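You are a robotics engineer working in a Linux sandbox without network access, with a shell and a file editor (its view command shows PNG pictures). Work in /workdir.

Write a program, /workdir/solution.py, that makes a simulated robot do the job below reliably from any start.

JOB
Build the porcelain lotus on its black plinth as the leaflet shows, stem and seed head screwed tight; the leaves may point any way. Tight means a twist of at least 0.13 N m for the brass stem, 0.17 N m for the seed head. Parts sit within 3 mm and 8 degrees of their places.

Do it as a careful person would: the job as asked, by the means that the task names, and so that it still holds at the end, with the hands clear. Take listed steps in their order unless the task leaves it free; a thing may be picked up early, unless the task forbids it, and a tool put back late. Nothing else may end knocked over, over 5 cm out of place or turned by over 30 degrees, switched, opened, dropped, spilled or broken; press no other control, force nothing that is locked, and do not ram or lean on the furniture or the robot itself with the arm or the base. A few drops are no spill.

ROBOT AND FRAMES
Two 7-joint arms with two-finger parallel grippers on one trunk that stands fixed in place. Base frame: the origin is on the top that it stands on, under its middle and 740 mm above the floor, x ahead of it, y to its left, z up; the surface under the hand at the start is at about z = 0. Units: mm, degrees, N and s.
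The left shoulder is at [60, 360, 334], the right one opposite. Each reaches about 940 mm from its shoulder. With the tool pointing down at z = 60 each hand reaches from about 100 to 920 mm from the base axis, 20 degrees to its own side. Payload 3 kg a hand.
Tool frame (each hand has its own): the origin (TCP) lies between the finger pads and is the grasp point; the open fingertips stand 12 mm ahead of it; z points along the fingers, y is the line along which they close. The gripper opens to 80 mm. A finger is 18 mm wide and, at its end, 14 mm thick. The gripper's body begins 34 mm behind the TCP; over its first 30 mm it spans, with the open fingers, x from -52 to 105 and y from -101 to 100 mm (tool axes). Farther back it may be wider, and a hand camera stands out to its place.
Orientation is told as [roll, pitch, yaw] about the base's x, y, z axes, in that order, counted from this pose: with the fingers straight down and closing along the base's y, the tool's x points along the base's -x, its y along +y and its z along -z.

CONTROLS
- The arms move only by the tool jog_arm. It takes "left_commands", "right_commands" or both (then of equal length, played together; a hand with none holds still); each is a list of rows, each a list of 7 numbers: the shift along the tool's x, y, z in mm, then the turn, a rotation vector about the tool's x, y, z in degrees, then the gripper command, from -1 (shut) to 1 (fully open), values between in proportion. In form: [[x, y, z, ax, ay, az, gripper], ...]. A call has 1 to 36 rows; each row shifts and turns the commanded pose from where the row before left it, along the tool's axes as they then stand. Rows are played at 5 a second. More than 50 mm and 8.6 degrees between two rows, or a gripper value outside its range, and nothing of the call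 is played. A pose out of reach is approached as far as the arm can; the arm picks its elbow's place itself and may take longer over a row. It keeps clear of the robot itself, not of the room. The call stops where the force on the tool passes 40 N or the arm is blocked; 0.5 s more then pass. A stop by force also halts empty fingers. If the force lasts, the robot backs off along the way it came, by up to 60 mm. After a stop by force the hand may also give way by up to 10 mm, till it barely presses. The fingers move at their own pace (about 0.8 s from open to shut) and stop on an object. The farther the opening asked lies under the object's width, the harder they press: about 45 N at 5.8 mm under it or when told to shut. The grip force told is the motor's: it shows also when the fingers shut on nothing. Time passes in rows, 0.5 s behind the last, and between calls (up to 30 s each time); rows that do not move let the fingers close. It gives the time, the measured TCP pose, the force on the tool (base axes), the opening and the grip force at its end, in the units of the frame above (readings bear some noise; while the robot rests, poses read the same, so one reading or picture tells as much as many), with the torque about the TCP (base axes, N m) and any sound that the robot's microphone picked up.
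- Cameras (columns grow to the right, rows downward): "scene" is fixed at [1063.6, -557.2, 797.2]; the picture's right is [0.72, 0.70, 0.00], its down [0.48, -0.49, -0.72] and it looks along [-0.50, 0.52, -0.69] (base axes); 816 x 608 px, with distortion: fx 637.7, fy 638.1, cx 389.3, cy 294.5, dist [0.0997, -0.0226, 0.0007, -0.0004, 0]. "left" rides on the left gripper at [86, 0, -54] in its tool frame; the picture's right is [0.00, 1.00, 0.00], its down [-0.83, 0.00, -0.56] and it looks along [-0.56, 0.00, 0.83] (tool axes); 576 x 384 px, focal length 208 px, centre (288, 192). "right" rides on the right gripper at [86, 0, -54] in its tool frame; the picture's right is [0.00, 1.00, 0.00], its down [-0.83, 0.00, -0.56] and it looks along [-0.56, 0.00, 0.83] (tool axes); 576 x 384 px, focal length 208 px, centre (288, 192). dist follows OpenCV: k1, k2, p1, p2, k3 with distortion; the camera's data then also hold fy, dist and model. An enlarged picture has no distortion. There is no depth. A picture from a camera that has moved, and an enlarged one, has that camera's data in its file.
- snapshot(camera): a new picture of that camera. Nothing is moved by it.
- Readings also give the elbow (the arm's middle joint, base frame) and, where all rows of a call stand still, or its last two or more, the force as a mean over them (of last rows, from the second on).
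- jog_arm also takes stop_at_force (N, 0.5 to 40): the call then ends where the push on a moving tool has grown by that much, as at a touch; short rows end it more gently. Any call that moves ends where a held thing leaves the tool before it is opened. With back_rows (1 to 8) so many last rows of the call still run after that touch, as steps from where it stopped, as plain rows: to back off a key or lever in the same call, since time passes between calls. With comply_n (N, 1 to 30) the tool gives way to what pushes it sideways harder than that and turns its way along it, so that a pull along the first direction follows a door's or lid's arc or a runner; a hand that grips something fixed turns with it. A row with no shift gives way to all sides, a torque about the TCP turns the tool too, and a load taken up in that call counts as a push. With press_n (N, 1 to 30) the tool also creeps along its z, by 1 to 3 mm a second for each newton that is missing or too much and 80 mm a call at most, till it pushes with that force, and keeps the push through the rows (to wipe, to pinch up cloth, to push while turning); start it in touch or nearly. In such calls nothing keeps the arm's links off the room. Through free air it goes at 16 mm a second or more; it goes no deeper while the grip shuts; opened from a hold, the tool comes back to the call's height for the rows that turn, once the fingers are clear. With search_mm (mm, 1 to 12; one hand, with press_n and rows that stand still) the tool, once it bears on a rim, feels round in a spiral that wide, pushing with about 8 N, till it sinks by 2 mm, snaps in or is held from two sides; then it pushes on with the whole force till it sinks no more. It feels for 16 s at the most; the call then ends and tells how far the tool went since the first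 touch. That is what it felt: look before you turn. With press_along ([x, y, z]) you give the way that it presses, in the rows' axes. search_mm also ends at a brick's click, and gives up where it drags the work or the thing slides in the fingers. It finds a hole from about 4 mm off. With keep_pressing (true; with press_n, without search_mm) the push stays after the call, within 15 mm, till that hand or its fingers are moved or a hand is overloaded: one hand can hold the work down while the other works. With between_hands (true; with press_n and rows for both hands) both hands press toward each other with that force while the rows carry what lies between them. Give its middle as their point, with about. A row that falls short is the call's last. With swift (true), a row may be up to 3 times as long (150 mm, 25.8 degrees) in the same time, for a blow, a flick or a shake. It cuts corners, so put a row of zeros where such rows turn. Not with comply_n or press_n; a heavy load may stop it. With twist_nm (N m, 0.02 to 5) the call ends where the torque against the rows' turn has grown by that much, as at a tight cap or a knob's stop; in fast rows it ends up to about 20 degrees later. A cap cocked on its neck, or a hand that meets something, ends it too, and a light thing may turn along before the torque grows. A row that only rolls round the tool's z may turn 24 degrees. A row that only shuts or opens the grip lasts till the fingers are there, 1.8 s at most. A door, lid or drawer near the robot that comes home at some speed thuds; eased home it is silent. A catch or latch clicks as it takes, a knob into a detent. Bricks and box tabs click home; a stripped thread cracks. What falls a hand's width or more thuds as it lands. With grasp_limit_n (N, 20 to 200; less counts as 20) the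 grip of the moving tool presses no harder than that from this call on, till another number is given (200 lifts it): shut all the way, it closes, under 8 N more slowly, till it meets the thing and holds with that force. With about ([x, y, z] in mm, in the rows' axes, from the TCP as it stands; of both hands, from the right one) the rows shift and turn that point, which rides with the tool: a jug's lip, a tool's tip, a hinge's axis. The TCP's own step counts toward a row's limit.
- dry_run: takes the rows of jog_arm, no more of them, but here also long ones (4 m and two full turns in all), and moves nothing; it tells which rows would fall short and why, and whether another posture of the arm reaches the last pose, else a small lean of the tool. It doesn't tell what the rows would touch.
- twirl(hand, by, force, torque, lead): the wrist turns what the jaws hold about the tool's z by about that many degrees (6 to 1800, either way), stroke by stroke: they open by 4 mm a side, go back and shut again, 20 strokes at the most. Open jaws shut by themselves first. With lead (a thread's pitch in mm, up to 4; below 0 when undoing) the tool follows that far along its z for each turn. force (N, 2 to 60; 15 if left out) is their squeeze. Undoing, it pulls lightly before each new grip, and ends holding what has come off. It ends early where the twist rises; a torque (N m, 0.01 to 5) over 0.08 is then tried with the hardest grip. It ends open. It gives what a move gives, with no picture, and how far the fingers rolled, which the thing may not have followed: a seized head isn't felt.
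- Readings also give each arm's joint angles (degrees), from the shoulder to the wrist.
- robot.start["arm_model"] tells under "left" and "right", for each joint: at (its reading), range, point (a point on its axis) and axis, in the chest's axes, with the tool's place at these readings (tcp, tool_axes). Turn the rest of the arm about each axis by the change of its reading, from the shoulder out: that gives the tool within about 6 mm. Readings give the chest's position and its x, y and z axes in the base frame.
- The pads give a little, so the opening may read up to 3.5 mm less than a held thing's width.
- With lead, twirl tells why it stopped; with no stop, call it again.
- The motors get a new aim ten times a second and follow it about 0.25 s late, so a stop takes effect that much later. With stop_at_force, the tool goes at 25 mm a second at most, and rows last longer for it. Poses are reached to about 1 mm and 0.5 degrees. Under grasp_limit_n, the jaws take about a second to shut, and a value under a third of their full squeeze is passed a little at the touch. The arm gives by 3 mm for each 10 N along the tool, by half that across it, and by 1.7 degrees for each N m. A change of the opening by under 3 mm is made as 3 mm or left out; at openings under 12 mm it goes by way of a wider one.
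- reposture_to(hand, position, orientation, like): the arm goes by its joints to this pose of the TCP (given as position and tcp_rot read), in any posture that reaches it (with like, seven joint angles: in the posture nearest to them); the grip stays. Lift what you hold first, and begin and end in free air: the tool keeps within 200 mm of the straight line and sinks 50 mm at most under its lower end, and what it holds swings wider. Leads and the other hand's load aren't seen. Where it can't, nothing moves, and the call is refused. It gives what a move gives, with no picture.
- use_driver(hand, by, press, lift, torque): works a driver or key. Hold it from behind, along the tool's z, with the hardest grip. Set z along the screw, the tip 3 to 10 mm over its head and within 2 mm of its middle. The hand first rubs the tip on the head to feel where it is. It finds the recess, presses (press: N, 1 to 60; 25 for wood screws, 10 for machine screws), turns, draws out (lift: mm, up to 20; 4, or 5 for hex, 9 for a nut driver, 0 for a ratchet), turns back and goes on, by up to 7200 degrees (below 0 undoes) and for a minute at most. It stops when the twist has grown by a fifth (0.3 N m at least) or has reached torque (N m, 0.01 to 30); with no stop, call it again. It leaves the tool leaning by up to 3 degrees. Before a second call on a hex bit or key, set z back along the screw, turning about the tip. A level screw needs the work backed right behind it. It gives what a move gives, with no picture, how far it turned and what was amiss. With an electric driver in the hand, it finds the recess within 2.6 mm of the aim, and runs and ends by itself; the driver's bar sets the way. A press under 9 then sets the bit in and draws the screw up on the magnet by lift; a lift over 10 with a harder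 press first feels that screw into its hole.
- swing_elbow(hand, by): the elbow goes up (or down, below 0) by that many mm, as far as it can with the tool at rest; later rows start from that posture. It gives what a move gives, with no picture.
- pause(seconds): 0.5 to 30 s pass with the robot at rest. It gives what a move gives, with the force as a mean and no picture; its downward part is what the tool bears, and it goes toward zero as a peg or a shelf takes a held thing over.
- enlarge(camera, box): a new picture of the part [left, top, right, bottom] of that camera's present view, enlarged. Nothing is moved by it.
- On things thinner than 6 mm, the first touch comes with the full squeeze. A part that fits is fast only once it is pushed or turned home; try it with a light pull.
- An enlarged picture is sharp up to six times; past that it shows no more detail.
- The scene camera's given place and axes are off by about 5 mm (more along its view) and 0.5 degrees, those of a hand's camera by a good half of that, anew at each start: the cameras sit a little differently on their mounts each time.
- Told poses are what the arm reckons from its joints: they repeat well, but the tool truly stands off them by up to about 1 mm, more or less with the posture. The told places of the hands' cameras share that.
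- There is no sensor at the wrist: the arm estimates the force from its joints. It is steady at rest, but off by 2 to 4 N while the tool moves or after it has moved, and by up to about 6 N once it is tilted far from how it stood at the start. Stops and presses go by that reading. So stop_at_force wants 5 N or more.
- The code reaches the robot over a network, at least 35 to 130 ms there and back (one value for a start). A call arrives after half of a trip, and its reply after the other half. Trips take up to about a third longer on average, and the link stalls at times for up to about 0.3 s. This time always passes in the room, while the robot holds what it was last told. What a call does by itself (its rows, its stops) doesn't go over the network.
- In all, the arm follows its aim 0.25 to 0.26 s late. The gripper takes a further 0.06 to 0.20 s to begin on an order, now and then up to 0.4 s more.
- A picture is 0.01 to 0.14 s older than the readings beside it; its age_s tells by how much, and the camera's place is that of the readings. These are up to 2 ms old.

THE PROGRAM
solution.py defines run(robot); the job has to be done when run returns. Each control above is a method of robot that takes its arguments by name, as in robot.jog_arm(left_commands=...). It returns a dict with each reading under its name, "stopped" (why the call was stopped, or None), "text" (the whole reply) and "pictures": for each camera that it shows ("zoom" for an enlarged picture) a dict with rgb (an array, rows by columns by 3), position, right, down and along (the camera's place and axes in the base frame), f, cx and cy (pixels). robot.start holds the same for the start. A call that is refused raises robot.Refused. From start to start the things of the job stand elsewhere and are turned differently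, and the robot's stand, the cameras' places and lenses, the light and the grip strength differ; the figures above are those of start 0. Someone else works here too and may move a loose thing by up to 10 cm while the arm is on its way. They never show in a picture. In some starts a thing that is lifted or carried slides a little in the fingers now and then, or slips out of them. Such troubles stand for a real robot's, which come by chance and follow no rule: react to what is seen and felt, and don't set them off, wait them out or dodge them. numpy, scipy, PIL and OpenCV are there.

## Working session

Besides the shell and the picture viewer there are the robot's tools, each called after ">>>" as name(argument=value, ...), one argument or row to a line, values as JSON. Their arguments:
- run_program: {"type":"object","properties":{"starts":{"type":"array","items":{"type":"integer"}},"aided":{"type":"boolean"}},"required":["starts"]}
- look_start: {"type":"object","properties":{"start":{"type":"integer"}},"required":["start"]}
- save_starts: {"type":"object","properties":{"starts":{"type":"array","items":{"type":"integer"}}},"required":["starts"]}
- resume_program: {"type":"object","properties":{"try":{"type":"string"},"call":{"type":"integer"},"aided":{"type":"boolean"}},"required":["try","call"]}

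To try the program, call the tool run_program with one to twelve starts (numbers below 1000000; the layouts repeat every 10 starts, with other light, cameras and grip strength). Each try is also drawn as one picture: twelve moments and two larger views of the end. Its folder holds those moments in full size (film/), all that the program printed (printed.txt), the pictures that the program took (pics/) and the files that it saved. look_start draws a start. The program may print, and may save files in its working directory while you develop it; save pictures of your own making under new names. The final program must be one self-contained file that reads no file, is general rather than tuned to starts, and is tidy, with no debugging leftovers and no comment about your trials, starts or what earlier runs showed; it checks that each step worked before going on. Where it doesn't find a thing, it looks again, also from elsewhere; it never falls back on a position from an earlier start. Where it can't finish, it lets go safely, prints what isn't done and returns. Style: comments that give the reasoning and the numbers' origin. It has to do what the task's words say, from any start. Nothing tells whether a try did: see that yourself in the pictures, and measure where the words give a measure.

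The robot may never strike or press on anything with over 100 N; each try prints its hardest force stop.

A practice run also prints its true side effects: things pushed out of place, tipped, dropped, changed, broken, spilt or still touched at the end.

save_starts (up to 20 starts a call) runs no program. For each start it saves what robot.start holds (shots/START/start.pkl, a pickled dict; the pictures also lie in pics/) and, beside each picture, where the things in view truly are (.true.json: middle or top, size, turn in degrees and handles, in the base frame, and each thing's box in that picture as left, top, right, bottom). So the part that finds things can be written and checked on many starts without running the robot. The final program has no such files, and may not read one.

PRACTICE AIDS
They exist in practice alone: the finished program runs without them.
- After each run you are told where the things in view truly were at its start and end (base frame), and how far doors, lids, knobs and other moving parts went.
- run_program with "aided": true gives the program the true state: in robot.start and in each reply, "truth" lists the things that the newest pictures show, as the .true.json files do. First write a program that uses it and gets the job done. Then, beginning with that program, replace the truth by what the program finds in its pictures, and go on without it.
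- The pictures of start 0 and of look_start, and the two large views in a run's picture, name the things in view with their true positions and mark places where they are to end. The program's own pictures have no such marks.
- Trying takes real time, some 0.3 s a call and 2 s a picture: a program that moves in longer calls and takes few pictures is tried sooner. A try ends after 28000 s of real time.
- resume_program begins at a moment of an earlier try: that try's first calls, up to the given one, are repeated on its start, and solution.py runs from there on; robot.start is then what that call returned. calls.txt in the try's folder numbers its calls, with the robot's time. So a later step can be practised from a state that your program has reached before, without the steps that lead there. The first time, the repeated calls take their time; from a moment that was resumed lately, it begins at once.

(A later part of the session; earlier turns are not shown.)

```bash
cd /workdir/work; cat src/vision.py src/parts.py
```

```text
# ---------------------------------------------------------------- pictures and edge fitting

class View:
    """One picture of a hand camera, its told place corrected by the camera's mount error."""

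    def __init__(self, picture, mount):
        axes = np.column_stack([picture['right'], picture['down'], picture['along']])
        self.eye = np.array(picture['position'], float) + axes @ mount[:3]
        self.axes = axes @ turn(mount[3:], 1)
        self.f, self.centre = picture['f'], np.array([picture['cx'], picture['cy']]) - 0.5
        self.rgb = np.float32(picture['rgb'])
        self.even = cv2.GaussianBlur(self.rgb, (0, 0), 1.0) / (np.median(self.rgb) + 30)
        self.fields = {}

    def project(self, points):
        q = (points - self.eye) @ self.axes
        return self.centre + self.f * q[..., :2] / np.maximum(q[..., 2:], 1.0)

    def onto(self, pixels, z):
        """Where the rays through these pixels meet the height z."""
        flat = (np.asarray(pixels, float) - self.centre) / self.f
        rays = flat @ self.axes[:, :2].T + self.axes[:, 2]
        return self.eye + rays * (np.asarray(z, float) - self.eye[2])[..., None] / rays[..., 2:]

    def pixels_per_mm(self, point):
        return self.f / max((point - self.eye) @ self.axes[:, 2], 1.0)

    def inside(self, pixels):
        return np.all((pixels > 1) & (pixels < np.array(self.rgb.shape[1::-1]) - 2), axis=-1)

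    def sample(self, image, pixels):
        flat = np.float32(pixels).reshape(-1, pixels.shape[-2], 2)
        values = cv2.remap(image, flat, None, cv2.INTER_LINEAR, borderMode=cv2.BORDER_REPLICATE)
        return values.reshape(pixels.shape[:-1] + image.shape[2:])

    def edge_field(self, blur):
        """Products of the colour gradient (xx, xy, yy), scaled so that a step reads the same
        at any blur."""
        if blur not in self.fields:
            soft = cv2.GaussianBlur(self.even, (0, 0), blur)
            gx, gy = (cv2.Sobel(soft, cv2.CV_32F, *d) * np.hypot(blur, 1.5) / 3.2 for d in ((1, 0), (0, 1)))
            self.fields[blur] = np.dstack([(a * b).sum(2) for a, b in ((gx, gx), (gx, gy), (gy, gy))])
        return self.fields[blur]


# A shape is an array with one row for each edge point: place, tangent, the normals of the two
# faces that meet there, and a radius. A row with a radius lies on the part's axis and stands
# for the outline of a cylinder, which depends on where it is seen from.

def curve(points, face_a=0.0, face_b=0.0, radius=0.0):
    rows = np.zeros((len(points), 13))
    tangents = np.gradient(points, axis=0)
    rows[:, :3], rows[:, 3:6] = points, tangents / np.linalg.norm(tangents, axis=1, keepdims=True)
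    rows[:, 6:9], rows[:, 9:12], rows[:, 12] = face_a, face_b, radius
    return rows


def line(a, b, count, *more):
    return curve(np.linspace(a, b, count + 2, dtype=float)[1:-1], *more)


def circle(radius, z, cap=1, side=0, count=24, x=0.0, y=0.0):
    """A rim, seen if its cap (facing up, or down for -1) or its side is."""
    angles = np.arange(-1, count + 1) * 2 * np.pi / count
    out = np.column_stack([np.cos(angles), np.sin(angles), 0 * angles])
    return curve(out * radius + [x, y, z], cap * UP, side * out + cap * UP * (side == 0))[1:-1]


def flanks(radius, low, high, count):
    return np.vstack([line(low * UP, high * UP, count, 0, 0, r) for r in (radius, -radius)])


def trace(shape, view, places, turns):
    """Pixels, unit normals and visibility of the shape's points, for many poses at once."""
    sight = np.einsum('nji,nj->ni', turns, view.eye - places)[:, None] - shape[:, :3]
    across = np.stack([-sight[..., 1], sight[..., 0], 0 * sight[..., 0]], -1)
    local = shape[:, :3] + shape[:, 12:] * across / (np.linalg.norm(across, axis=-1, keepdims=True) + 1e-9)
    points = places[:, None] + local @ turns.transpose(0, 2, 1)
    pixels = view.project(points)
    along = view.project(points + shape[:, 3:6] @ turns.transpose(0, 2, 1)) - pixels
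    normals = along[..., ::-1] * [1, -1] / (np.linalg.norm(along, axis=-1, keepdims=True) + 1e-9)
    facing = np.maximum((sight * shape[:, 6:9]).sum(-1), (sight * shape[:, 9:12]).sum(-1)) >= 0
    return pixels, normals, facing


def scores(shape, views, places, turns, slack):
    """For each pose, the share of its edge points that have an edge within about `slack` mm."""
    total = 0.0
    for view in views:
        pixels, n, facing = trace(shape, view, places, turns)
        blur = round(max(0.6 * slack * view.pixels_per_mm(places[0]), 1.0))
        xx, xy, yy = np.moveaxis(view.sample(view.edge_field(blur), pixels), -1, 0)
        across = xx * n[..., 0] ** 2 + 2 * xy * n[..., 0] * n[..., 1] + yy * n[..., 1] ** 2
        step = np.sqrt(np.maximum(across - 2 * (xx + yy - across), 0))     # only edges that run our way
        total += (step / (step + 0.12) * facing * view.inside(pixels)).sum(1) / facing.sum(1)
    return total / len(views)


def nearest_edges(view, pixels, normals, reach):
    """Offset along each normal (pixels) to the best edge within reach, and its weight."""
    offsets = np.arange(-np.ceil(reach) - 2, np.ceil(reach) + 3)
    strips = view.sample(view.even, pixels[:, None] + offsets[:, None] * normals[:, None])
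    slope = np.linalg.norm(strips[:, 2:] - strips[:, :-2], axis=2)
    before, middle, after = slope[:, :-2], slope[:, 1:-1], slope[:, 2:]
    merit = middle * ((middle >= before) & (middle >= after)) * np.exp(-(offsets[2:-2] / reach) ** 2)
    best = np.arange(len(pixels)), merit.argmax(1)
    peak = 0.5 * (after - before)[best] / ((2 * middle - before - after)[best] + 1e-6)
    return offsets[2:-2][best[1]] + np.clip(peak, -0.5, 0.5), (merit[best] / (merit[best] + 0.08)) ** 2


def descend(traces, count, stiffness, reaches):
    """Robust Gauss-Newton fit of `count` parameters to the nearest edges. traces(x) gives, for
    rows x of parameters, (view, pixels per mm, pixels, normals, visibility) of each view."""
    x = np.zeros(count)
    for reach in reaches:
        matrix, vector = np.diag(stiffness * np.ones(count)), -stiffness * x
        for view, scale, pixels, normals, facing in traces(x + np.vstack([0 * x, 0.1 * np.eye(count)])):
            offsets, weights = nearest_edges(view, pixels[0], normals[0], max(reach * scale, 2.0))
            offsets = offsets / scale
            weights *= facing[0] * view.inside(pixels[0]) / (1 + (2.5 * offsets / reach) ** 2)
            slopes = ((pixels[1:] - pixels[0]) * normals[0]).sum(-1) / (0.1 * scale)
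            matrix, vector = matrix + (slopes * weights) @ slopes.T, vector + slopes @ (weights * offsets)
        x = x + np.linalg.solve(matrix, vector)
    return x


def refine(shape, views, place, axes, shifts, spins=(), reaches=(2, 2, 1.5, 1, 1, 0.6, 0.6)):
    """Fits a pose, letting it shift along `shifts` and turn about `spins` (base frame)."""
    shifts, spins = np.reshape(shifts, (-1, 3)), np.reshape(spins, (-1, 3))

    def poses(x):
        return place + x[:, :len(shifts)] @ shifts, turn(x[:, len(shifts):] @ spins, 1) @ axes

    def traces(x):
        return [(view, view.pixels_per_mm(place), *trace(shape, view, *poses(x))) for view in views]

    places, turns = poses(descend(traces, len(shifts) + len(spins), 1e-3, reaches)[None])
    return places[0], turns[0]


def pad_edges(opening):
    """Edges of the black finger pads (tool frame) that a hand camera sees: the tip, the two
    seams with the white finger, and the far lower edge."""
    edges = [([8.75, 2, 8.5], [8.75, 8.7, 8.5], 8), ([8.75, 9.75, 7.5], [8.75, 9.75, -7], 12),
             ([6.7, 7.45, -8], [-7.7, 7.45, -8], 10), ([-8.75, 2, -6.75], [-8.75, 6.4, -6.75], 6)]
    return np.vstack([line(*((np.array([a, b]) + [0, opening / 2, 0]) * [1, side, 1]), count)
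                      for a, b, count in edges for side in (1, -1)])


def mount_error(picture, tool_place, tool_axes, opening):
    """How far the camera truly sits from its told place (shift, turn; its own axes), from where
    its picture shows the pads. Only the roll of the turn can be told from them."""
    view, shape = View(picture, np.zeros(6)), pad_edges(opening)
    shifts = grid(steps(9, 1), steps(9, 1), steps(15, 1.5)) @ view.axes.T
    place, axes = best_pose(shape, [view], tool_place + shifts, tool_axes[None], 0.9)
    place, axes = refine(shape, [view], place, axes, np.eye(3), view.axes[:, 2], (1.5, 1, 1, 0.5, 0.5))
    back = tool_axes @ axes.T
    eye = tool_place + back @ (view.eye - place)
    error = np.r_[(eye - view.eye) @ view.axes, Rotation.from_matrix(back).as_rotvec(degrees=True) @ view.axes]
    return error, scores(shape, [view], place[None], axes[None], 0.2)[0]


# ---------------------------------------------------------------- the parts
# Sizes are in mm, measured on the parts. A part's origin is the middle of its underside, z runs
# along its bore, and x points to a petal's tip or to the leaf's blade.

def hub(height):
    """An 18 mm hub with a 9 mm bore; both edges lie 1 mm down, under their chamfers."""
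    return np.vstack([circle(4.5, height - 1), circle(9.0, height - 1, side=1)])


def petals(count, radius, height, inward, downward, breadth=1.0):
    """The rim from each tip toward the next notch; it falls inward and downward as a parabola."""
    s = np.linspace(0, 1, 9)
    r, z = radius - inward[0] * s - inward[1] * s ** 2, height - downward[0] * s - downward[1] * s ** 2
    angles = [(k + way * breadth * s / 2) * 2 * np.pi / count for k in range(count) for way in (1, -1)]
    return np.vstack([curve(np.column_stack([r * np.cos(a), r * np.sin(a), z]))[1:-1] for a in angles])


def blade(middle, radius):
    stalk = [line([10, y, 7], [middle - radius, y, 7], 5) for y in (-2.5, 2.5)]
    return np.vstack([circle(radius, 11.3, count=40, x=middle), *stalk])


def block(half, height):
    """Top edges (1 mm down, as they are rounded) and foot edges of a square block."""
    return np.vstack([line(half * (heading(a) - heading(a + 90)) + z * UP,
                           half * (heading(a) + heading(a + 90)) + z * UP, 14, cap * UP, heading(a))
                      for a in (0, 90, 180, 270) for z, cap in ((height - 1, 1), (0.5, -1))])


def threaded_end(top, length):
    """An M8 end: its flat, the taper under it, and the thread down to where it stops."""
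    return np.vstack([circle(3.3, top, count=16), circle(4.0, top - 2.5, count=16),
                      flanks(4.15, top - length + 2, top - 3, 4), circle(4.2, top - length, cap=-1, side=1, count=16)])


@dataclass(eq=False)
class Kind:
    name: str
    colour: tuple       # log(red / green), log(blue / green), log(green), less those of the table
    size: float         # radius of its patch of colour, seen from above
    reach: float        # how far it extends from its axis
    top: float          # its height
    shape: np.ndarray
    height: float = 0   # what it adds to the stack
    period: float = 0   # the turn that repeats its outline; 0 if it is round


STEM_LENGTH, PLINTH_TOP, STUD_TOP = 181.0, 30.0, 41.0
FOOT = np.vstack([circle(12, 16, side=1), circle(11.7, 0.5, cap=-1, side=1), flanks(12, 0, 16, 3)])
TIP = np.vstack([threaded_end(STEM_LENGTH, 13.5), flanks(4.1, 135, STEM_LENGTH - 13, 8)])
STUD = threaded_end(STUD_TOP, STUD_TOP - PLINTH_TOP)
POD = np.vstack([circle(13.4, 26, side=1, count=32), circle(13.2, 13, cap=-1, side=1), flanks(13.2, 13, 25, 4),
                 circle(7.6, 0, cap=-1, side=1, count=16), circle(4.2, 0, cap=-1, count=12)])
SEEDS = np.vstack([circle(2.1, 26.9, count=8, x=x, y=y)
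                   for x, y, _ in [0 * UP] + [7.85 * heading(k * 360 / 7) for k in range(7)]])

PLINTH = Kind('plinth', (-0.16, 0.25, -0.73), 55, 78, STUD_TOP, block(55, PLINTH_TOP), period=90)
STEM = Kind('stem', (0.2, -0.45, -0.7), 12, 12, STEM_LENGTH, np.vstack([FOOT, flanks(4.1, 20, 135, 16), TIP]), 16)
BEAD = Kind('bead', (-0.40, -0.15, -0.40), 9, 9, 18,
            np.vstack([hub(18), circle(9, 1, cap=-1, side=1), circle(4.5, 1, cap=-1), flanks(9, 1, 17, 6)]), 18)
LARGE_LEAF = Kind('large leaf', (-0.67, -0.04, -0.40), 38, 102, 14, np.vstack([hub(14), blade(64.3, 38.1)]), 14, 360)
SMALL_LEAF = Kind('small leaf', (-0.67, -0.04, -0.40), 27, 80, 14, np.vstack([hub(14), blade(53.2, 27.1)]), 14, 360)
SEPALS = Kind('sepal ring', (-0.32, -0.32, -0.16), 32, 36, 12,
              np.vstack([hub(12), petals(5, 35.7, 9.5, (2.6, 2.3), (0.4, 2.3), 0.62)]), 12, 72)
WIDEST = Kind('widest ring', (-0.09, 0.20, 0.06), 56, 62, 43,
              np.vstack([hub(15), petals(8, 61.7, 42.8, (5.5, 4.1), (12.8, 9.6))]), 15, 45)
WIDE = Kind('wide ring', (0.06, 0.24, -0.12), 47, 52, 39,
            np.vstack([hub(15), petals(8, 51.9, 38.6, (4.6, 3.2), (12.2, 8.7))]), 15, 45)
NARROW = Kind('narrow ring', (0.30, 0.35, -0.56), 38, 41, 32,
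              np.vstack([hub(15), petals(7, 40.8, 31.6, (3.6, 1.8), (9.3, 7.4))]), 15, 360 / 7)
SMALLEST = Kind('smallest ring', (0.62, 0.52, -1.17), 27, 29, 24,
                np.vstack([hub(15), petals(6, 28.9, 23.8, (2.5, 0.4), (6.3, 5.4))]), 15, 60)
SEED_HEAD = Kind('seed head', (-0.02, -0.66, 0.03), 13, 14, 26, np.vstack([POD, SEEDS]), 26, 360 / 7)
LEAVES, RINGS = (LARGE_LEAF, SMALL_LEAF), (WIDEST, WIDE, NARROW, SMALLEST)
KINDS = (PLINTH, STEM, BEAD, *LEAVES, SEPALS, *RINGS, SEED_HEAD)

WOODS = [(0, 0, 0), (0.06, 0.04, -0.5), (0.08, 0.0, -1.1), (0.22, -0.14, -0.35)]    # table, board, shade, floor
PALETTE = WOODS + sorted({kind.colour for kind in KINDS})
BOARD = 10.0                                                                         # the boards' thickness
TOPS = np.float32([0, BOARD, 0, 0] + [max(BOARD + kind.top * (kind is not STEM) for kind in KINDS if kind.colour == colour)
                                      for colour in PALETTE[len(WOODS):]])
GREENS = [PALETTE.index(kind.colour) for kind in (BEAD, LARGE_LEAF, SEPALS)]


@dataclass
class Part:
    kind: Kind
    place: np.ndarray
    axes: np.ndarray

    @property
    def tilt(self):
        return np.degrees(np.arccos(np.clip(self.axes[2, 2], -1, 1)))

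    @property
    def yaw(self):
        a = self.axes
        return np.degrees(np.arctan2(a[1, 0] - a[0, 1], a[0, 0] + a[1, 1]))

    @property
    def points(self):
        return self.place + self.kind.shape[:, :3] @ self.axes.T

    def at(self, z):
        return self.place + z * self.axes[:, 2]

    def moved(self, p, R):
        return Part(self.kind, p + R @ self.place, R @ self.axes)

    def seen_from(self, p, R):
        return self.moved(-R.T @ p, R.T)

    def score(self, views):
        return scores(self.kind.shape, views, self.place[None], self.axes[None], 0.3)[0]


# ---------------------------------------------------------------- finding them

LEVEL, FLAT = np.eye(3)[None], np.eye(3)[:2]      # the one upright pose; the two level directions


def grid(*axes):
    return np.stack(np.meshgrid(*axes, indexing='ij'), -1).reshape(-1, len(axes)).astype(float)


def steps(limit, step):
    return np.arange(-limit, limit + step / 2, step)


def log_colour(rgb):
    red, green, blue = np.moveaxis(np.log(rgb + 4), -1, 0)
    return np.stack([red - green, blue - green, green], -1)


def table_colour(view):
    """The bare table is the brighter half of what lies in front of the robot. Colours are told
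    against it, which takes out the light's strength and the camera's cast."""
    pixels = view.project(grid(np.arange(330, 690, 8), steps(550, 8), [0]))
    colours = log_colour(view.sample(view.rgb, pixels[view.inside(pixels) & (pixels[:, 1] < FINGER_ROW)]))
    return np.median(colours[colours[:, 2] > np.percentile(colours[:, 2], 55)], axis=0)


def classify(colours):
    """Index of the nearest colour of the palette; brightness counts little, as shade changes it."""
    weights = np.float32([1, 1, 0.25])
    palette = np.float32(PALETTE) * weights
    return ((palette ** 2).sum(1) - 2 * (colours * weights) @ palette.T).argmin(-1)


FINGER_ROW = 244        # the open fingers begin below this row of a hand camera's whole picture


class Survey:
    """A whole picture, sorted by colour: where parts may lie, and what is in a hand's way."""

    def __init__(self, view):
        self.view, self.table = view, table_colour(view)
        self.labels = np.uint8(classify(log_colour(view.rgb) - self.table))
        self.labels[FINGER_ROW:] = 0
        self.leaflet = self.blank_leaflet()
        xs, ys = np.arange(120, 780, 2), view.eye[1] + steps(420, 2)
        self.cells = grid(xs, ys, [20]).reshape(len(xs), len(ys), 3)        # at a part's mid height

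    def blank_leaflet(self):
        """The leaflet is the long white patch that runs out of the picture's top. Its drawings
        would pass for parts, so it is blanked. Gives points of its foot."""
        white = cv2.morphologyEx(np.uint8(self.labels == PALETTE.index(WIDEST.colour)), cv2.MORPH_CLOSE, np.ones((3, 3)))
        for outline in cv2.findContours(white, cv2.RETR_EXTERNAL, cv2.CHAIN_APPROX_SIMPLE)[0]:
            rim = self.view.onto(outline[:, 0], 0)
            if outline[:, 0, 1].min() == 0 and np.ptp(rim[:, 1]) > 190:
                cv2.fillConvexPoly(self.labels, cv2.convexHull(outline), 0)
                return rim[rim[:, 0] > rim[:, 0].max() - 40]

    def look_up(self, image, points):
        return cv2.remap(image, np.float32(self.view.project(points)), None, cv2.INTER_NEAREST)

    def spots(self, kind):
        """Merit and place of where such a part may be: a disc of its size full of its colour,
        with little of that colour around it. The stem shows as an upright line."""
        def share(mask, inner, outer):
            r = np.hypot(*np.meshgrid(*[steps(2 * int(outer / 2), 2)] * 2))
            kernel = np.float32((r >= inner) & (r <= outer))
            return cv2.filter2D(np.float32(mask), -1, kernel / kernel.sum())

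        own = np.float32(self.labels == PALETTE.index(kind.colour))
        if kind is STEM:
            merit = share(np.mean([self.look_up(own, self.cells + UP * z) for z in range(0, 170, 12)], axis=0), 0, 2)
        else:
            like = np.float32(np.isin(self.labels, GREENS)) if kind is BEAD else own
            merit = (share(self.look_up((own + like) / 2, self.cells), 0, kind.size)
                     - share(self.look_up(like, self.cells), kind.size + 4, 1.2 * kind.size + 8))
        found = []
        while merit.max() > 0.25 and len(found) < 6:
            found.append((merit.max(), self.cells[np.unravel_index(merit.argmax(), merit.shape)]))
            merit[np.linalg.norm(self.cells - found[-1][1], axis=-1) < max(kind.size, 16)] = 0
        return found

    def crowding(self, points, target):
        """For each row of points, how deep they reach into things other than the target. A point
        can be inside a thing only if it shows on its patch of colour and lies under its top."""
        tops = cv2.medianBlur(TOPS[self.labels], 3)
        outline = self.view.project(np.vstack([target.points, target.points * [1, 1, 0] + BOARD * UP]))
        own = cv2.fillConvexPoly(np.zeros_like(self.labels), cv2.convexHull(np.int32(outline)), 1)
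        tops[cv2.dilate(own, np.ones((5, 5))) > 0] = 0
        depth = sum(weight * np.maximum(self.look_up(cv2.dilate(tops, np.ones((size, size))), points) - points[..., 2], 0)
                    for size, weight in ((3, 1.0), (11, 0.1)))      # touching counts more than coming close
        if self.leaflet is not None:                                 # it leans back at 55 degrees
            x, y, z = np.moveaxis(points, -1, 0)
            beside = np.maximum(self.leaflet[:, 1].min() - y, y - self.leaflet[:, 1].max())
            depth += (beside < 15) * np.maximum(1.45 * (self.leaflet[:, 0].max() + 15 - x) - z, 0)
        return depth.sum(-1)


def best_pose(shape, views, places, turns, slack):
    """The best of these poses; places and turns are paired as numpy broadcasts them."""
    places, turns = np.broadcast_arrays(np.asarray(places)[..., None], turns)
    places, turns = places[..., 0].reshape(-1, 3), turns.reshape(-1, 3, 3)
    best = np.concatenate([scores(shape, views, places[i:i + 2000], turns[i:i + 2000], slack)
                           for i in range(0, len(places), 2000)]).argmax()
    return places[best], turns[best]


def leanings(limit, step):
    """Rotations that lean the z axis every way, by up to `limit` degrees."""
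    leans = grid(steps(limit, step), steps(limit, step), [0])
    return turn(leans[np.linalg.norm(leans, axis=1) <= limit + 1], 1)


def spins(period, step):
    return turn(grid([0], [0], np.arange(0, max(period, 1), step)), 1)


def dark_spots(view, near, within):
    """Pixels that may be a hub's bore: much darker than the ring around them."""
    scale, grey = view.pixels_per_mm(near), view.even.sum(2)
    depth = cv2.GaussianBlur(grey, (0, 0), 6 * scale) / (cv2.GaussianBlur(grey, (0, 0), 2 * scale) + 0.15)
    rows, columns = np.nonzero((depth == cv2.dilate(depth, np.ones((15, 15)))) & (depth > 1.15))
    spots = np.column_stack([columns, rows])[np.argsort(-depth[rows, columns])]
    return spots[np.linalg.norm(spots - view.project(near), axis=1) < within * scale][:4]


def patch_middle(kind, views, near, table):
    """The middle of a small part, from its patch of colour in two views."""
    matrix, vector = 1e-3 * np.eye(3), 1e-3 * near
    for view in views:
        labels = classify(log_colour(cv2.blur(view.rgb, (5, 5))) - table)
        patch = np.isin(labels, GREENS if kind is BEAD else PALETTE.index(kind.colour))
        outlines = cv2.findContours(np.uint8(patch), cv2.RETR_EXTERNAL, cv2.CHAIN_APPROX_SIMPLE)[0]
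        least = (0.7 * kind.size * view.pixels_per_mm(near)) ** 2
        middles = [np.array([m['m10'], m['m01']]) / m['m00']
                   for m in (cv2.moments(cv2.convexHull(o)) for o in outlines) if m['m00'] > least]
        if middles:
            ray = view.onto(min(middles, key=lambda m: np.linalg.norm(m - view.project(near))), 0) - view.eye
            across = np.eye(3) - np.outer(ray, ray) / (ray @ ray)
            matrix, vector = matrix + across, vector + across @ view.eye
    return np.linalg.solve(matrix, vector)


def first_guesses(kind, views, near, table):
    """Rough poses of a loose part near this place."""
    if kind is STEM:
        places = near * [1, 1, 0] + grid(steps(18, 1.5), steps(18, 1.5), [0, BOARD, PLINTH_TOP])
        yield best_pose(kind.shape, views, places, LEVEL, 1)
    elif kind is SEED_HEAD:
        places = patch_middle(kind, views, near, table) - 24 * UP + grid(steps(3, 1), steps(3, 1), steps(6, 3))
        place, _ = best_pose(POD, views, places, LEVEL, 1)
        yield best_pose(kind.shape, views, place, spins(kind.period, 5), 1)
    elif kind is BEAD:
        middles = patch_middle(kind, views, near, table) * [1, 1, 0] + grid(steps(3, 1), steps(3, 1), [9, BOARD + 9])
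        for turns in (LEVEL, spins(180, 7.5) @ turn([0, 1, 0], 90)):         # standing, lying
            yield best_pose(kind.shape, views, middles[:, None] - 9 * turns[:, :, 2], turns, 1)
    else:
        for pixel in dark_spots(views[0], near, kind.reach - kind.size + 25):
            top, _ = best_pose(hub(0), views, views[0].onto(pixel, np.arange(8.0, 70.0, 2.0)), LEVEL, 1.5)
            top, _ = refine(hub(0), views, top, np.eye(3), np.eye(3), reaches=(2, 1.5, 1))
            if scores(hub(0), views, top[None], LEVEL, 0.5)[0] > 0.3:
                turns = (leanings(27, 9 if kind in LEAVES else 4.5)[:, None] @ spins(kind.period, 3)).reshape(-1, 3, 3)
                yield best_pose(kind.shape[::2], views, top - kind.height * turns[:, :, 2], turns, 2)


def colour_fits(part, view, table):
    """Whether the part has its kind's colour. The hubs of the leaves and of the sepal ring look
    much like beads, so a bead must also stand clear of other green."""
    kind = part.kind
    pixels = trace(kind.shape, view, part.place[None], part.axes[None])[0][0]
    middle = view.project(part.at(9)) if kind is BEAD else pixels.mean(0)
    colours = log_colour(view.sample(view.rgb, middle + 0.85 * (pixels - middle))) - table
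    seen = PALETTE[classify(np.median(colours, axis=0))]
    if kind is not BEAD:
        return kind is STEM or seen == kind.colour
    around = part.at(9) + 20 * np.array([heading(a) for a in range(0, 360, 10)])
    green = np.isin(classify(log_colour(view.sample(view.rgb, view.project(around))) - table), GREENS)
    return seen in (BEAD.colour, SEPALS.colour) and green.mean() < 0.4


def fitted(kind, views, place, axes):
    """The part, fitted freely from this rough pose."""
    return Part(kind, *refine(kind.shape, views, place, axes, np.eye(3), axes.T[:3 if kind.period else 2]))


def rested(part, views):
    """The fit scatters by 3 mm in height and 4 degrees in tilt. Within that, the part is taken
    to rest flat on the table or on a board."""
    lying = part.kind is BEAD and abs(part.tilt - 90) < 8
    if part.tilt > 4.5 and not lying:
        return part
    axes = righting(part.axes[:, 2], part.axes[:, 2] * [1, 1, 0] if lying else UP) @ part.axes
    place = part.at(part.kind.height) - part.kind.height * axes[:, 2]
    for z in np.array([0, BOARD, PLINTH_TOP]) + 9 * lying:
        if abs(place[2] - z) < 4.5:
            place[2] = z
    return Part(part.kind, *refine(part.kind.shape, views, place, axes, FLAT, UP if part.kind.period or lying else ()))


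def recognise(kind, views, near, table):
    """Score and pose of such a part near this place, from two enlarged views."""
    parts = [rested(fitted(kind, views, *guess), views) for guess in first_guesses(kind, views, near, table)]
    found = [(part.score(views), part) for part in parts if colour_fits(part, views[0], table)]
    return max(found, key=lambda pair: pair[0], default=(0, None))


def part_in_hand(view, was, p, R):
    """A held part, which can slide along the pads and swing about the line between them. Tilted
    the other way a round top looks much the same, so the old pose competes with the search."""
    slides = grid(steps(6, 1.5), [0], steps(6, 1.5)) @ R.T
    swings = turn(np.outer(steps(30, 60 / (was.kind.reach + 9)), R[:, 1]), 1)
    found = best_pose(was.kind.shape[::2], [view], p + swings @ (was.place - p) + slides[:, None], swings @ was.axes, 1.2)
    return max((fitted(was.kind, [view], *guess) for guess in ((was.place, was.axes), found)), key=lambda part: part.score([view]))


def stem_in_hand(view, was, p, R):
    """The held stem, which lies in the pads' groove. The camera tells its slide only to 3 mm, so
    a smaller change than twice that is not believed."""
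    length, swings = (p - was.place) @ was.axes[:, 2], turn(np.outer(steps(8, 0.4), R[:, 1]), 1) @ was.axes
    place, _ = best_pose(STEM.shape[::2], [view], p - (length + np.arange(-9, 33.0))[:, None, None] * swings[:, :, 2], swings, 1.2)
    if abs(np.linalg.norm(place - p) - length) > 6:
        length = np.linalg.norm(place - p)
    shape = STEM.shape - length * np.eye(13)[2]         # with its origin at the TCP
    _, axes = refine(shape, [view], *best_pose(shape, [view], p, swings, 1), (), was.axes.T[:2])
    return Part(STEM, p - length * axes[:, 2], axes)
```

```bash
cd /workdir/work; cat src/dev.py; cat build.sh; cat dat.py show.py lib.py
```

```text
# ---- development logging
import pickle, functools, traceback, time as _time
_LOG, _TXT, _CTX = [], open('log.txt', 'w'), ['']
np.set_printoptions(suppress=True, precision=2, linewidth=200)
_NAMES = {'plinth': 'plinth', 'stem': 'brass', 'bead': 'bead', 'large leaf': 'large', 'small leaf': 'small lotus', 'sepal ring': 'sepal', 'widest ring': 'widest',
          'wide ring': 'wide p', 'narrow ring': 'narrow', 'smallest ring': 'smallest', 'seed head': 'seed'}
_ST = dict(clock=0, truth=None)
def note(*a):
    print(f"[{_ST['clock']:6.1f}]", *a, file=_TXT, flush=True)
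def _ps(p): return f'{p.kind.name} {p.place} ax {np.degrees(p.axes[:, 2])} yaw {p.yaw:.1f}'
def _tr(kind, near):
    T = [t for t in _ST['truth'] or [] if _NAMES[kind.name] in t['name']]
    if not T: return ''
    t = min(T, key=lambda t: np.linalg.norm(np.array(t['centre']) - near)); return f"TRUE {t['centre']} yaw {t['yaw']} tilt {t['tilt']}"
class _Spy:
    def __init__(s, robot): s._r = robot
    def __getattr__(s, n):
        f = getattr(s._r, n)
        if n in ('start', 'Refused'): return f
        def g(**k):
            r = f(**k)
            _ST['clock'] = r.get('clock', _ST['clock'])
            if r.get('truth'): _ST['truth'] = r['truth']
            if n == 'jog_arm':
                h = 'left' if 'left_commands' in k else 'right'
                snd = [l for l in r['text'].split('\n') if 'sound' in l.lower()]
                _LOG.append(dict(tag='jog', ctx=_CTX[-1], hand=h, clock=r['clock'], rows=k[h + '_commands'], opts={a: b for a, b in k.items() if 'commands' not in a},
                                 r={a: b for a, b in r.items() if a not in ('pictures', 'truth')}))
                if r['stopped'] or snd or 'short' in r['text']: note('   jog', _CTX[-1], h, (r['stopped'] or '')[:60], snd, [l[:90] for l in r['text'].split('\n') if 'short' in l], r[h + '_position'], r[h + '_force'], r[h + '_width'])
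            return r
        return g
def _wrap(owner, name, after=None):
    f = owner[name] if isinstance(owner, dict) else getattr(owner, name)
    @functools.wraps(f)
    def g(*a, **k):
        _CTX.append(name)
        try:
            r = f(*a, **k)
        except Setback as e:
            if not hasattr(e, 'told'): e.told = note('SETBACK in', name, e)
            raise
        finally:
            _CTX.pop()
        if after: after(r, *a, **k)
        return r
    owner.__setitem__(name, g) if isinstance(owner, dict) else setattr(owner, name, g)
def _pic(pic, hand, box=None):
    d = {k: v for k, v in pic.items() if k != 'rgb'}; d['png'] = cv2.imencode('.jpg', pic['rgb'], [1, 96, cv2.IMWRITE_JPEG_SAMPLING_FACTOR, cv2.IMWRITE_JPEG_SAMPLING_FACTOR_444])[1]
    _ST['n'] = _ST.get('n', -1) + 1
    _LOG.append(dict(tag='pic', n=_ST['n'], ctx='/'.join(_CTX[1:]), hand=hand.name, p=hand.p.copy(), R=hand.R.copy(), width=hand.width, mount=hand.mount, pic=d, truth=_ST['truth'], clock=_ST['clock'],
                     held=hand.held and (hand.held.kind.name, hand.held.place.copy(), hand.held.axes.copy()), step=_ST.get('step')))
_wrap(Hand, 'picture', _pic)
_wrap(Hand, 'calibrate', lambda r, h: note('mount', h.name, h.mount))
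_score = Part.score
def _sc(p, views):
    s = _score(p, views); _ST['score'] = s
    if _CTX[-1] != 'recognise': note(f"  #{_ST['n']} {_CTX[-1]} {s:.2f}", _ps(p), _tr(p.kind, p.place))
    return s
Part.score = _sc
_wrap(globals(), 'recognise', lambda r, kind, views, near, table: note(f"  #{_ST['n']} recognise {kind.name} at {near} {r[0]:.2f}", r[1] and _ps(r[1]), _tr(kind, near)))
_wrap(Hand, 'look_in_hand', lambda r, h: note('    held', _ps(h.held), 'w', h.width))
_wrap(Lotus, 'choose_grasp', lambda r, s, h, *a: note('  grasp', h.name, r[0], h.split(r[1])))
_wrap(Lotus, 'pick_up', lambda r, s, h, *a: note('    picked', _ps(h.held), 'w', h.width, h.reply[h.name + '_grasp_force']))
_wrap(Lotus, 'sight_post', lambda r, s, h: note(f"  #{_ST['n']} post", r, 'plinth', s.plinth.place))
_wrap(Lotus, 'thread', lambda r, s, h: note('  threaded base', h.held.moved(h.p, h.R).place, 'lowest', round(s.lowest_base(h), 1), 'tcp', h.p, h.split(h.R), h.reply[h.name + '_force']))
def _tq(r, h, *a):
    note('    turn', h.name, round(a[-2] if len(a) > 2 else a[-1] if np.ndim(a[0]) else a[0]), 'T', h.reply[h.name + '_ft_torque'], 'F', h.reply[h.name + '_force'], h.reply[h.name + '_grasp_force'], h.width, h.p)
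_wrap(Hand, 'swivel', _tq); _wrap(Arm, 'roll', lambda r, h, *a: a[0] > 0 and _tq(r, h, *a))
_wrap(Lotus, 'hold_plinth', lambda r, s, h: note('  hold', h.name, h.p, h.reply[h.name + '_force']))
_wrap(Lotus, 'feel_foot', lambda r, s, h: note('    felt', _ps(h.held)))
for _n in ('find', 'find_plinth', 'fit_plinth', 'inspect', 'screw', 'tighten_foot', 'tighten_head', 'put_back', 'clear_hands', 'approach'): _wrap(Lotus, _n)
for _n in ('survey', 'let_go', 'look_at'): _wrap(Hand, _n)
_add = Lotus.add
def _add2(s, kind, *a):
    pickle.dump(_LOG, open('log.pkl', 'wb'))
    _ST['step'] = (len(s.stack), kind.name); note('==', len(s.stack), kind.name, 'elbows', [h.reply[h.name + '_elbow'] for h in s.hands]); return _add(s, kind, *a)
Lotus.add = _add2
def _all(tag):
    note('ALL', tag, ' '.join(f"{t['name'][:10].replace(' ', '_')}:{t['centre'][2]:.0f}/{t['yaw']:.0f}/{t['tilt']}" for t in _ST['truth'] or [] if abs(t['centre'][1]) < 130 and 'leaflet' not in t['name']))
_wrap(Lotus, 'side_view', lambda r, s, h, k: _all('inspect'))
_wrap(Lotus, 'stroke', lambda r, s, *a: s.stack and _all('stroke'))
_run = run
def run(robot):
    try:
        _run(_Spy(robot))
        note('END')
    except Exception:
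        note(traceback.format_exc()); print(traceback.format_exc()[-600:])
    finally:
        pickle.dump(_LOG, open('log.pkl', 'wb'))
#!/bin/sh
cd /workdir/work/src
if [ "$1" = final ]; then cat motion.py vision.py parts.py hand.py job.py > ../../solution.py
else cat motion.py vision.py parts.py hand.py job.py dev.py $1 > ../../solution.py; fi
python3 -m py_compile ../../solution.py && wc -l ../../solution.py
import pickle,cv2,numpy as np,glob
def load(run,s):
    L=pickle.load(open(f'/workdir/runs/{run:03d}_start{s}/log.pkl','rb'))
    for e in L:
        if 'pic' in e: e['pic']['rgb']=cv2.imdecode(e['pic']['png'],1)
    return L
def bgr(e,txt=None):
    im=np.ascontiguousarray(e['pic']['rgb'][...,::-1])
    if txt is not None: cv2.putText(im,txt,(4,18),0,.6,(0,255,255),1)
    return im
def pics(run,s):
    P=[e for e in pickle.load(open(f'/workdir/runs/{run:03d}_start{s}/log.pkl','rb')) if e['tag']=='pic']
    for e in P: e['pic']['rgb']=cv2.imdecode(e['pic']['png'],1)
    return P
def jogs(run,s): return [e for e in pickle.load(open(f'/workdir/runs/{run:03d}_start{s}/log.pkl','rb')) if e['tag']=='jog']
from lib import *
run,s=int(sys.argv[1]),int(sys.argv[2]); P=pics(run,s); ns=[int(a) for a in sys.argv[3:]]
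mont([bgr(P[n],f"{n} {P[n]['ctx'].split('/')[-1]}") for n in ns],'a.png',min(len(ns),4) if len(ns)!=6 else 3,400 if len(ns)>6 else 480)
import sys,os; sys.path.insert(0,'/workdir/work')
from dat import *; from mont import mont
def use(*names,g=None):
    g=g if g is not None else sys._getframe(1).f_globals
    for n in names: exec(compile(open(f'/workdir/work/src/{n}.py').read(),n,'exec'),g)
def draw(g,view,shape,p,R,crop=None,im=None,col=(0,255,0)):
    im=np.ascontiguousarray(np.uint8(view.rgb)[...,::-1]) if im is None else im
    px,n,f=g['trace'](shape,view,p[None],R[None])
    for u,ok in zip(px[0],f[0]):
        if ok and abs(u).max()<3000: cv2.circle(im,tuple(np.int32(u*16)),16,col,-1,cv2.LINE_AA,4)
    if crop:
        c=px[0].mean(0); h=int(max(np.ptp(px[0],axis=0).max()*.5*crop,20)); im=cv2.getRectSubPix(im,(2*h,2*h),(float(c[0]),float(c[1])))
    return im
```

```bash
cd /workdir/work; ./build.sh
```

```text
1259 ../../solution.py
```

>>> run_program(
  starts=[40,43],
  aided=true,
)

```text
start 40: the program ran to its end; ended at 735 s after 807 calls; force stops 0; side effects: none; picture: runs/018_start40/film.png
truly, at the start (base frame, mm): lotus plinth middle [470.0, -10.0, 21.0], turned 90.0 degrees; stem bead middle [699.0, -288.0, 9.0], turned -77.0 degrees; large lotus leaf middle [611.0, -337.0, 17.0], turned -93.0 degrees; stem bead middle [488.0, -414.0, 19.0], turned -119.0 degrees; small lotus leaf middle [516.0, -329.0, 17.0], turned -87.0 degrees; stem bead middle [495.0, -228.0, 19.0], turned 89.0 degrees; sepal ring middle [395.0, -415.0, 16.0], turned -170.0 degrees; widest petal ring middle [371.0, 353.0, 32.0], turned -42.0 degrees; wide petal ring middle [620.0, 231.0, 30.0], turned 99.0 degrees; narrow petal ring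 middle [590.0, 387.0, 26.0], turned 85.0 degrees; smallest petal ring middle [500.0, 213.0, 22.0], turned 89.0 degrees; seed head middle [405.0, 214.0, 23.0], turned 179.0 degrees; stem board middle [498.0, -308.0, 10.0], turned 89.0 degrees; petal board middle [521.0, 288.0, 5.0], turned 89.0 degrees
truly, at the end (base frame, mm): lotus plinth middle [470.0, -10.0, 21.0], turned 90.0 degrees; stem bead middle [699.0, -288.0, 9.0], turned -77.0 degrees; large lotus leaf middle [611.0, -337.0, 17.0], turned -93.0 degrees; stem bead middle [488.0, -414.0, 19.0], turned -119.0 degrees; small lotus leaf middle [516.0, -329.0, 17.0], turned -87.0 degrees; stem bead middle [495.0, -228.0, 19.0], turned 89.0 degrees; sepal ring middle [395.0, -416.0, 16.0], turned -170.0 degrees; widest petal ring middle [371.0, 353.0, 32.0], turned -42.0 degrees; wide petal ring middle [620.0, 231.0, 30.0], turned 99.0 degrees; narrow petal ring middle [590.0, 387.0, 26.0], turned 85.0 degrees; smallest petal ring middle [500.0, 213.0, 22.0], turned 89.0 degrees; brass stem middle [507.0, -115.0, 8.0], turned 52.0 degrees; seed head middle [405.0, 214.0, 23.0], turned 179.0 degrees; petal board middle [521.0, 288.0, 5.0], turned 89.0 degrees; stem board middle [498.0, -308.0, 10.0], turned 89.0 degrees; lotus leaflet middle [179.0, 12.0, 133.0], turned 88.0 degrees
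the right hand did not get through: stopped in row 2 (right hand): the held thing left the tool; the commanded pose is now the measured one
no stem is to be seen
the right hand did not get through: None
no stem is to be seen
no stem is to be seen
no stem is to be seen
Stopped: the stem could not be brought to its place
Not done: stem, bead, large leaf, bead, small leaf, bead, sepal ring, widest ring, wide ring, narrow ring, smallest ring, seed head

start 43: the program ran to its end; ended at 707 s after 676 calls; force stops 0; side effects: none; picture: runs/018_start43/film.png
truly, at the start (base frame, mm): lotus plinth middle [470.0, -10.0, 21.0], turned 90.0 degrees; stem bead middle [620.0, -220.0, 19.0], turned 90.0 degrees; large lotus leaf middle [609.0, -326.0, 17.0], turned -92.0 degrees; stem bead middle [587.0, -439.0, 9.0], turned 1.0 degrees; small lotus leaf middle [513.0, -320.0, 17.0], turned -86.0 degrees; stem bead middle [490.0, -220.0, 19.0], turned 90.0 degrees; sepal ring middle [408.0, -397.0, 16.0], turned -92.0 degrees; widest petal ring middle [380.0, 388.0, 32.0], turned -177.0 degrees; wide petal ring middle [595.0, 225.0, 30.0], turned 100.0 degrees; narrow petal ring middle [568.0, 432.0, 17.0], turned 72.0 degrees; smallest petal ring middle [475.0, 205.0, 22.0], turned 90.0 degrees; brass stem middle [395.0, -230.0, 101.0], turned 180.0 degrees; seed head middle [544.0, 342.0, 23.0], turned 116.0 degrees; petal board middle [495.0, 280.0, 5.0], turned 90.0 degrees; stem board middle [495.0, -300.0, 10.0], turned 90.0 degrees
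truly, at the end (base frame, mm): lotus plinth middle [469.0, -9.0, 21.0], turned 89.0 degrees; stem bead middle [469.0, -9.0, 88.0], turned 91.0 degrees; large lotus leaf middle [516.0, -7.0, 68.0], turned 3.0 degrees; stem bead middle [470.0, -9.0, 206.0], turned 72.0 degrees; small lotus leaf middle [505.0, -7.0, 101.0], turned 4.0 degrees; stem bead middle [469.0, -10.0, 55.0], turned 62.0 degrees; sepal ring middle [410.0, -396.0, 16.0], turned -92.0 degrees; widest petal ring middle [380.0, 388.0, 32.0], turned -177.0 degrees; wide petal ring middle [595.0, 225.0, 30.0], turned 100.0 degrees; narrow petal ring middle [568.0, 432.0, 17.0], turned 72.0 degrees; smallest petal ring middle [475.0, 205.0, 22.0], turned 90.0 degrees; brass stem middle [469.0, -9.0, 121.0], turned 180.0 degrees; seed head middle [544.0, 342.0, 23.0], turned 116.0 degrees; petal board middle [495.0, 280.0, 5.0], turned 90.0 degrees; stem board middle [497.0, -299.0, 10.0], turned 90.0 degrees; lotus leaflet middle [174.0, 6.0, 133.0], turned 89.0 degrees
something is in the way to the small leaf
the bead is no longer where it was
the bead is no longer where it was
no bead is to be seen
no bead is to be seen
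no bead is to be seen
Stopped: the bead could not be brought to its place
Not done: bead, sepal ring, widest ring, wide ring, narrow ring, smallest ring, seed head
```

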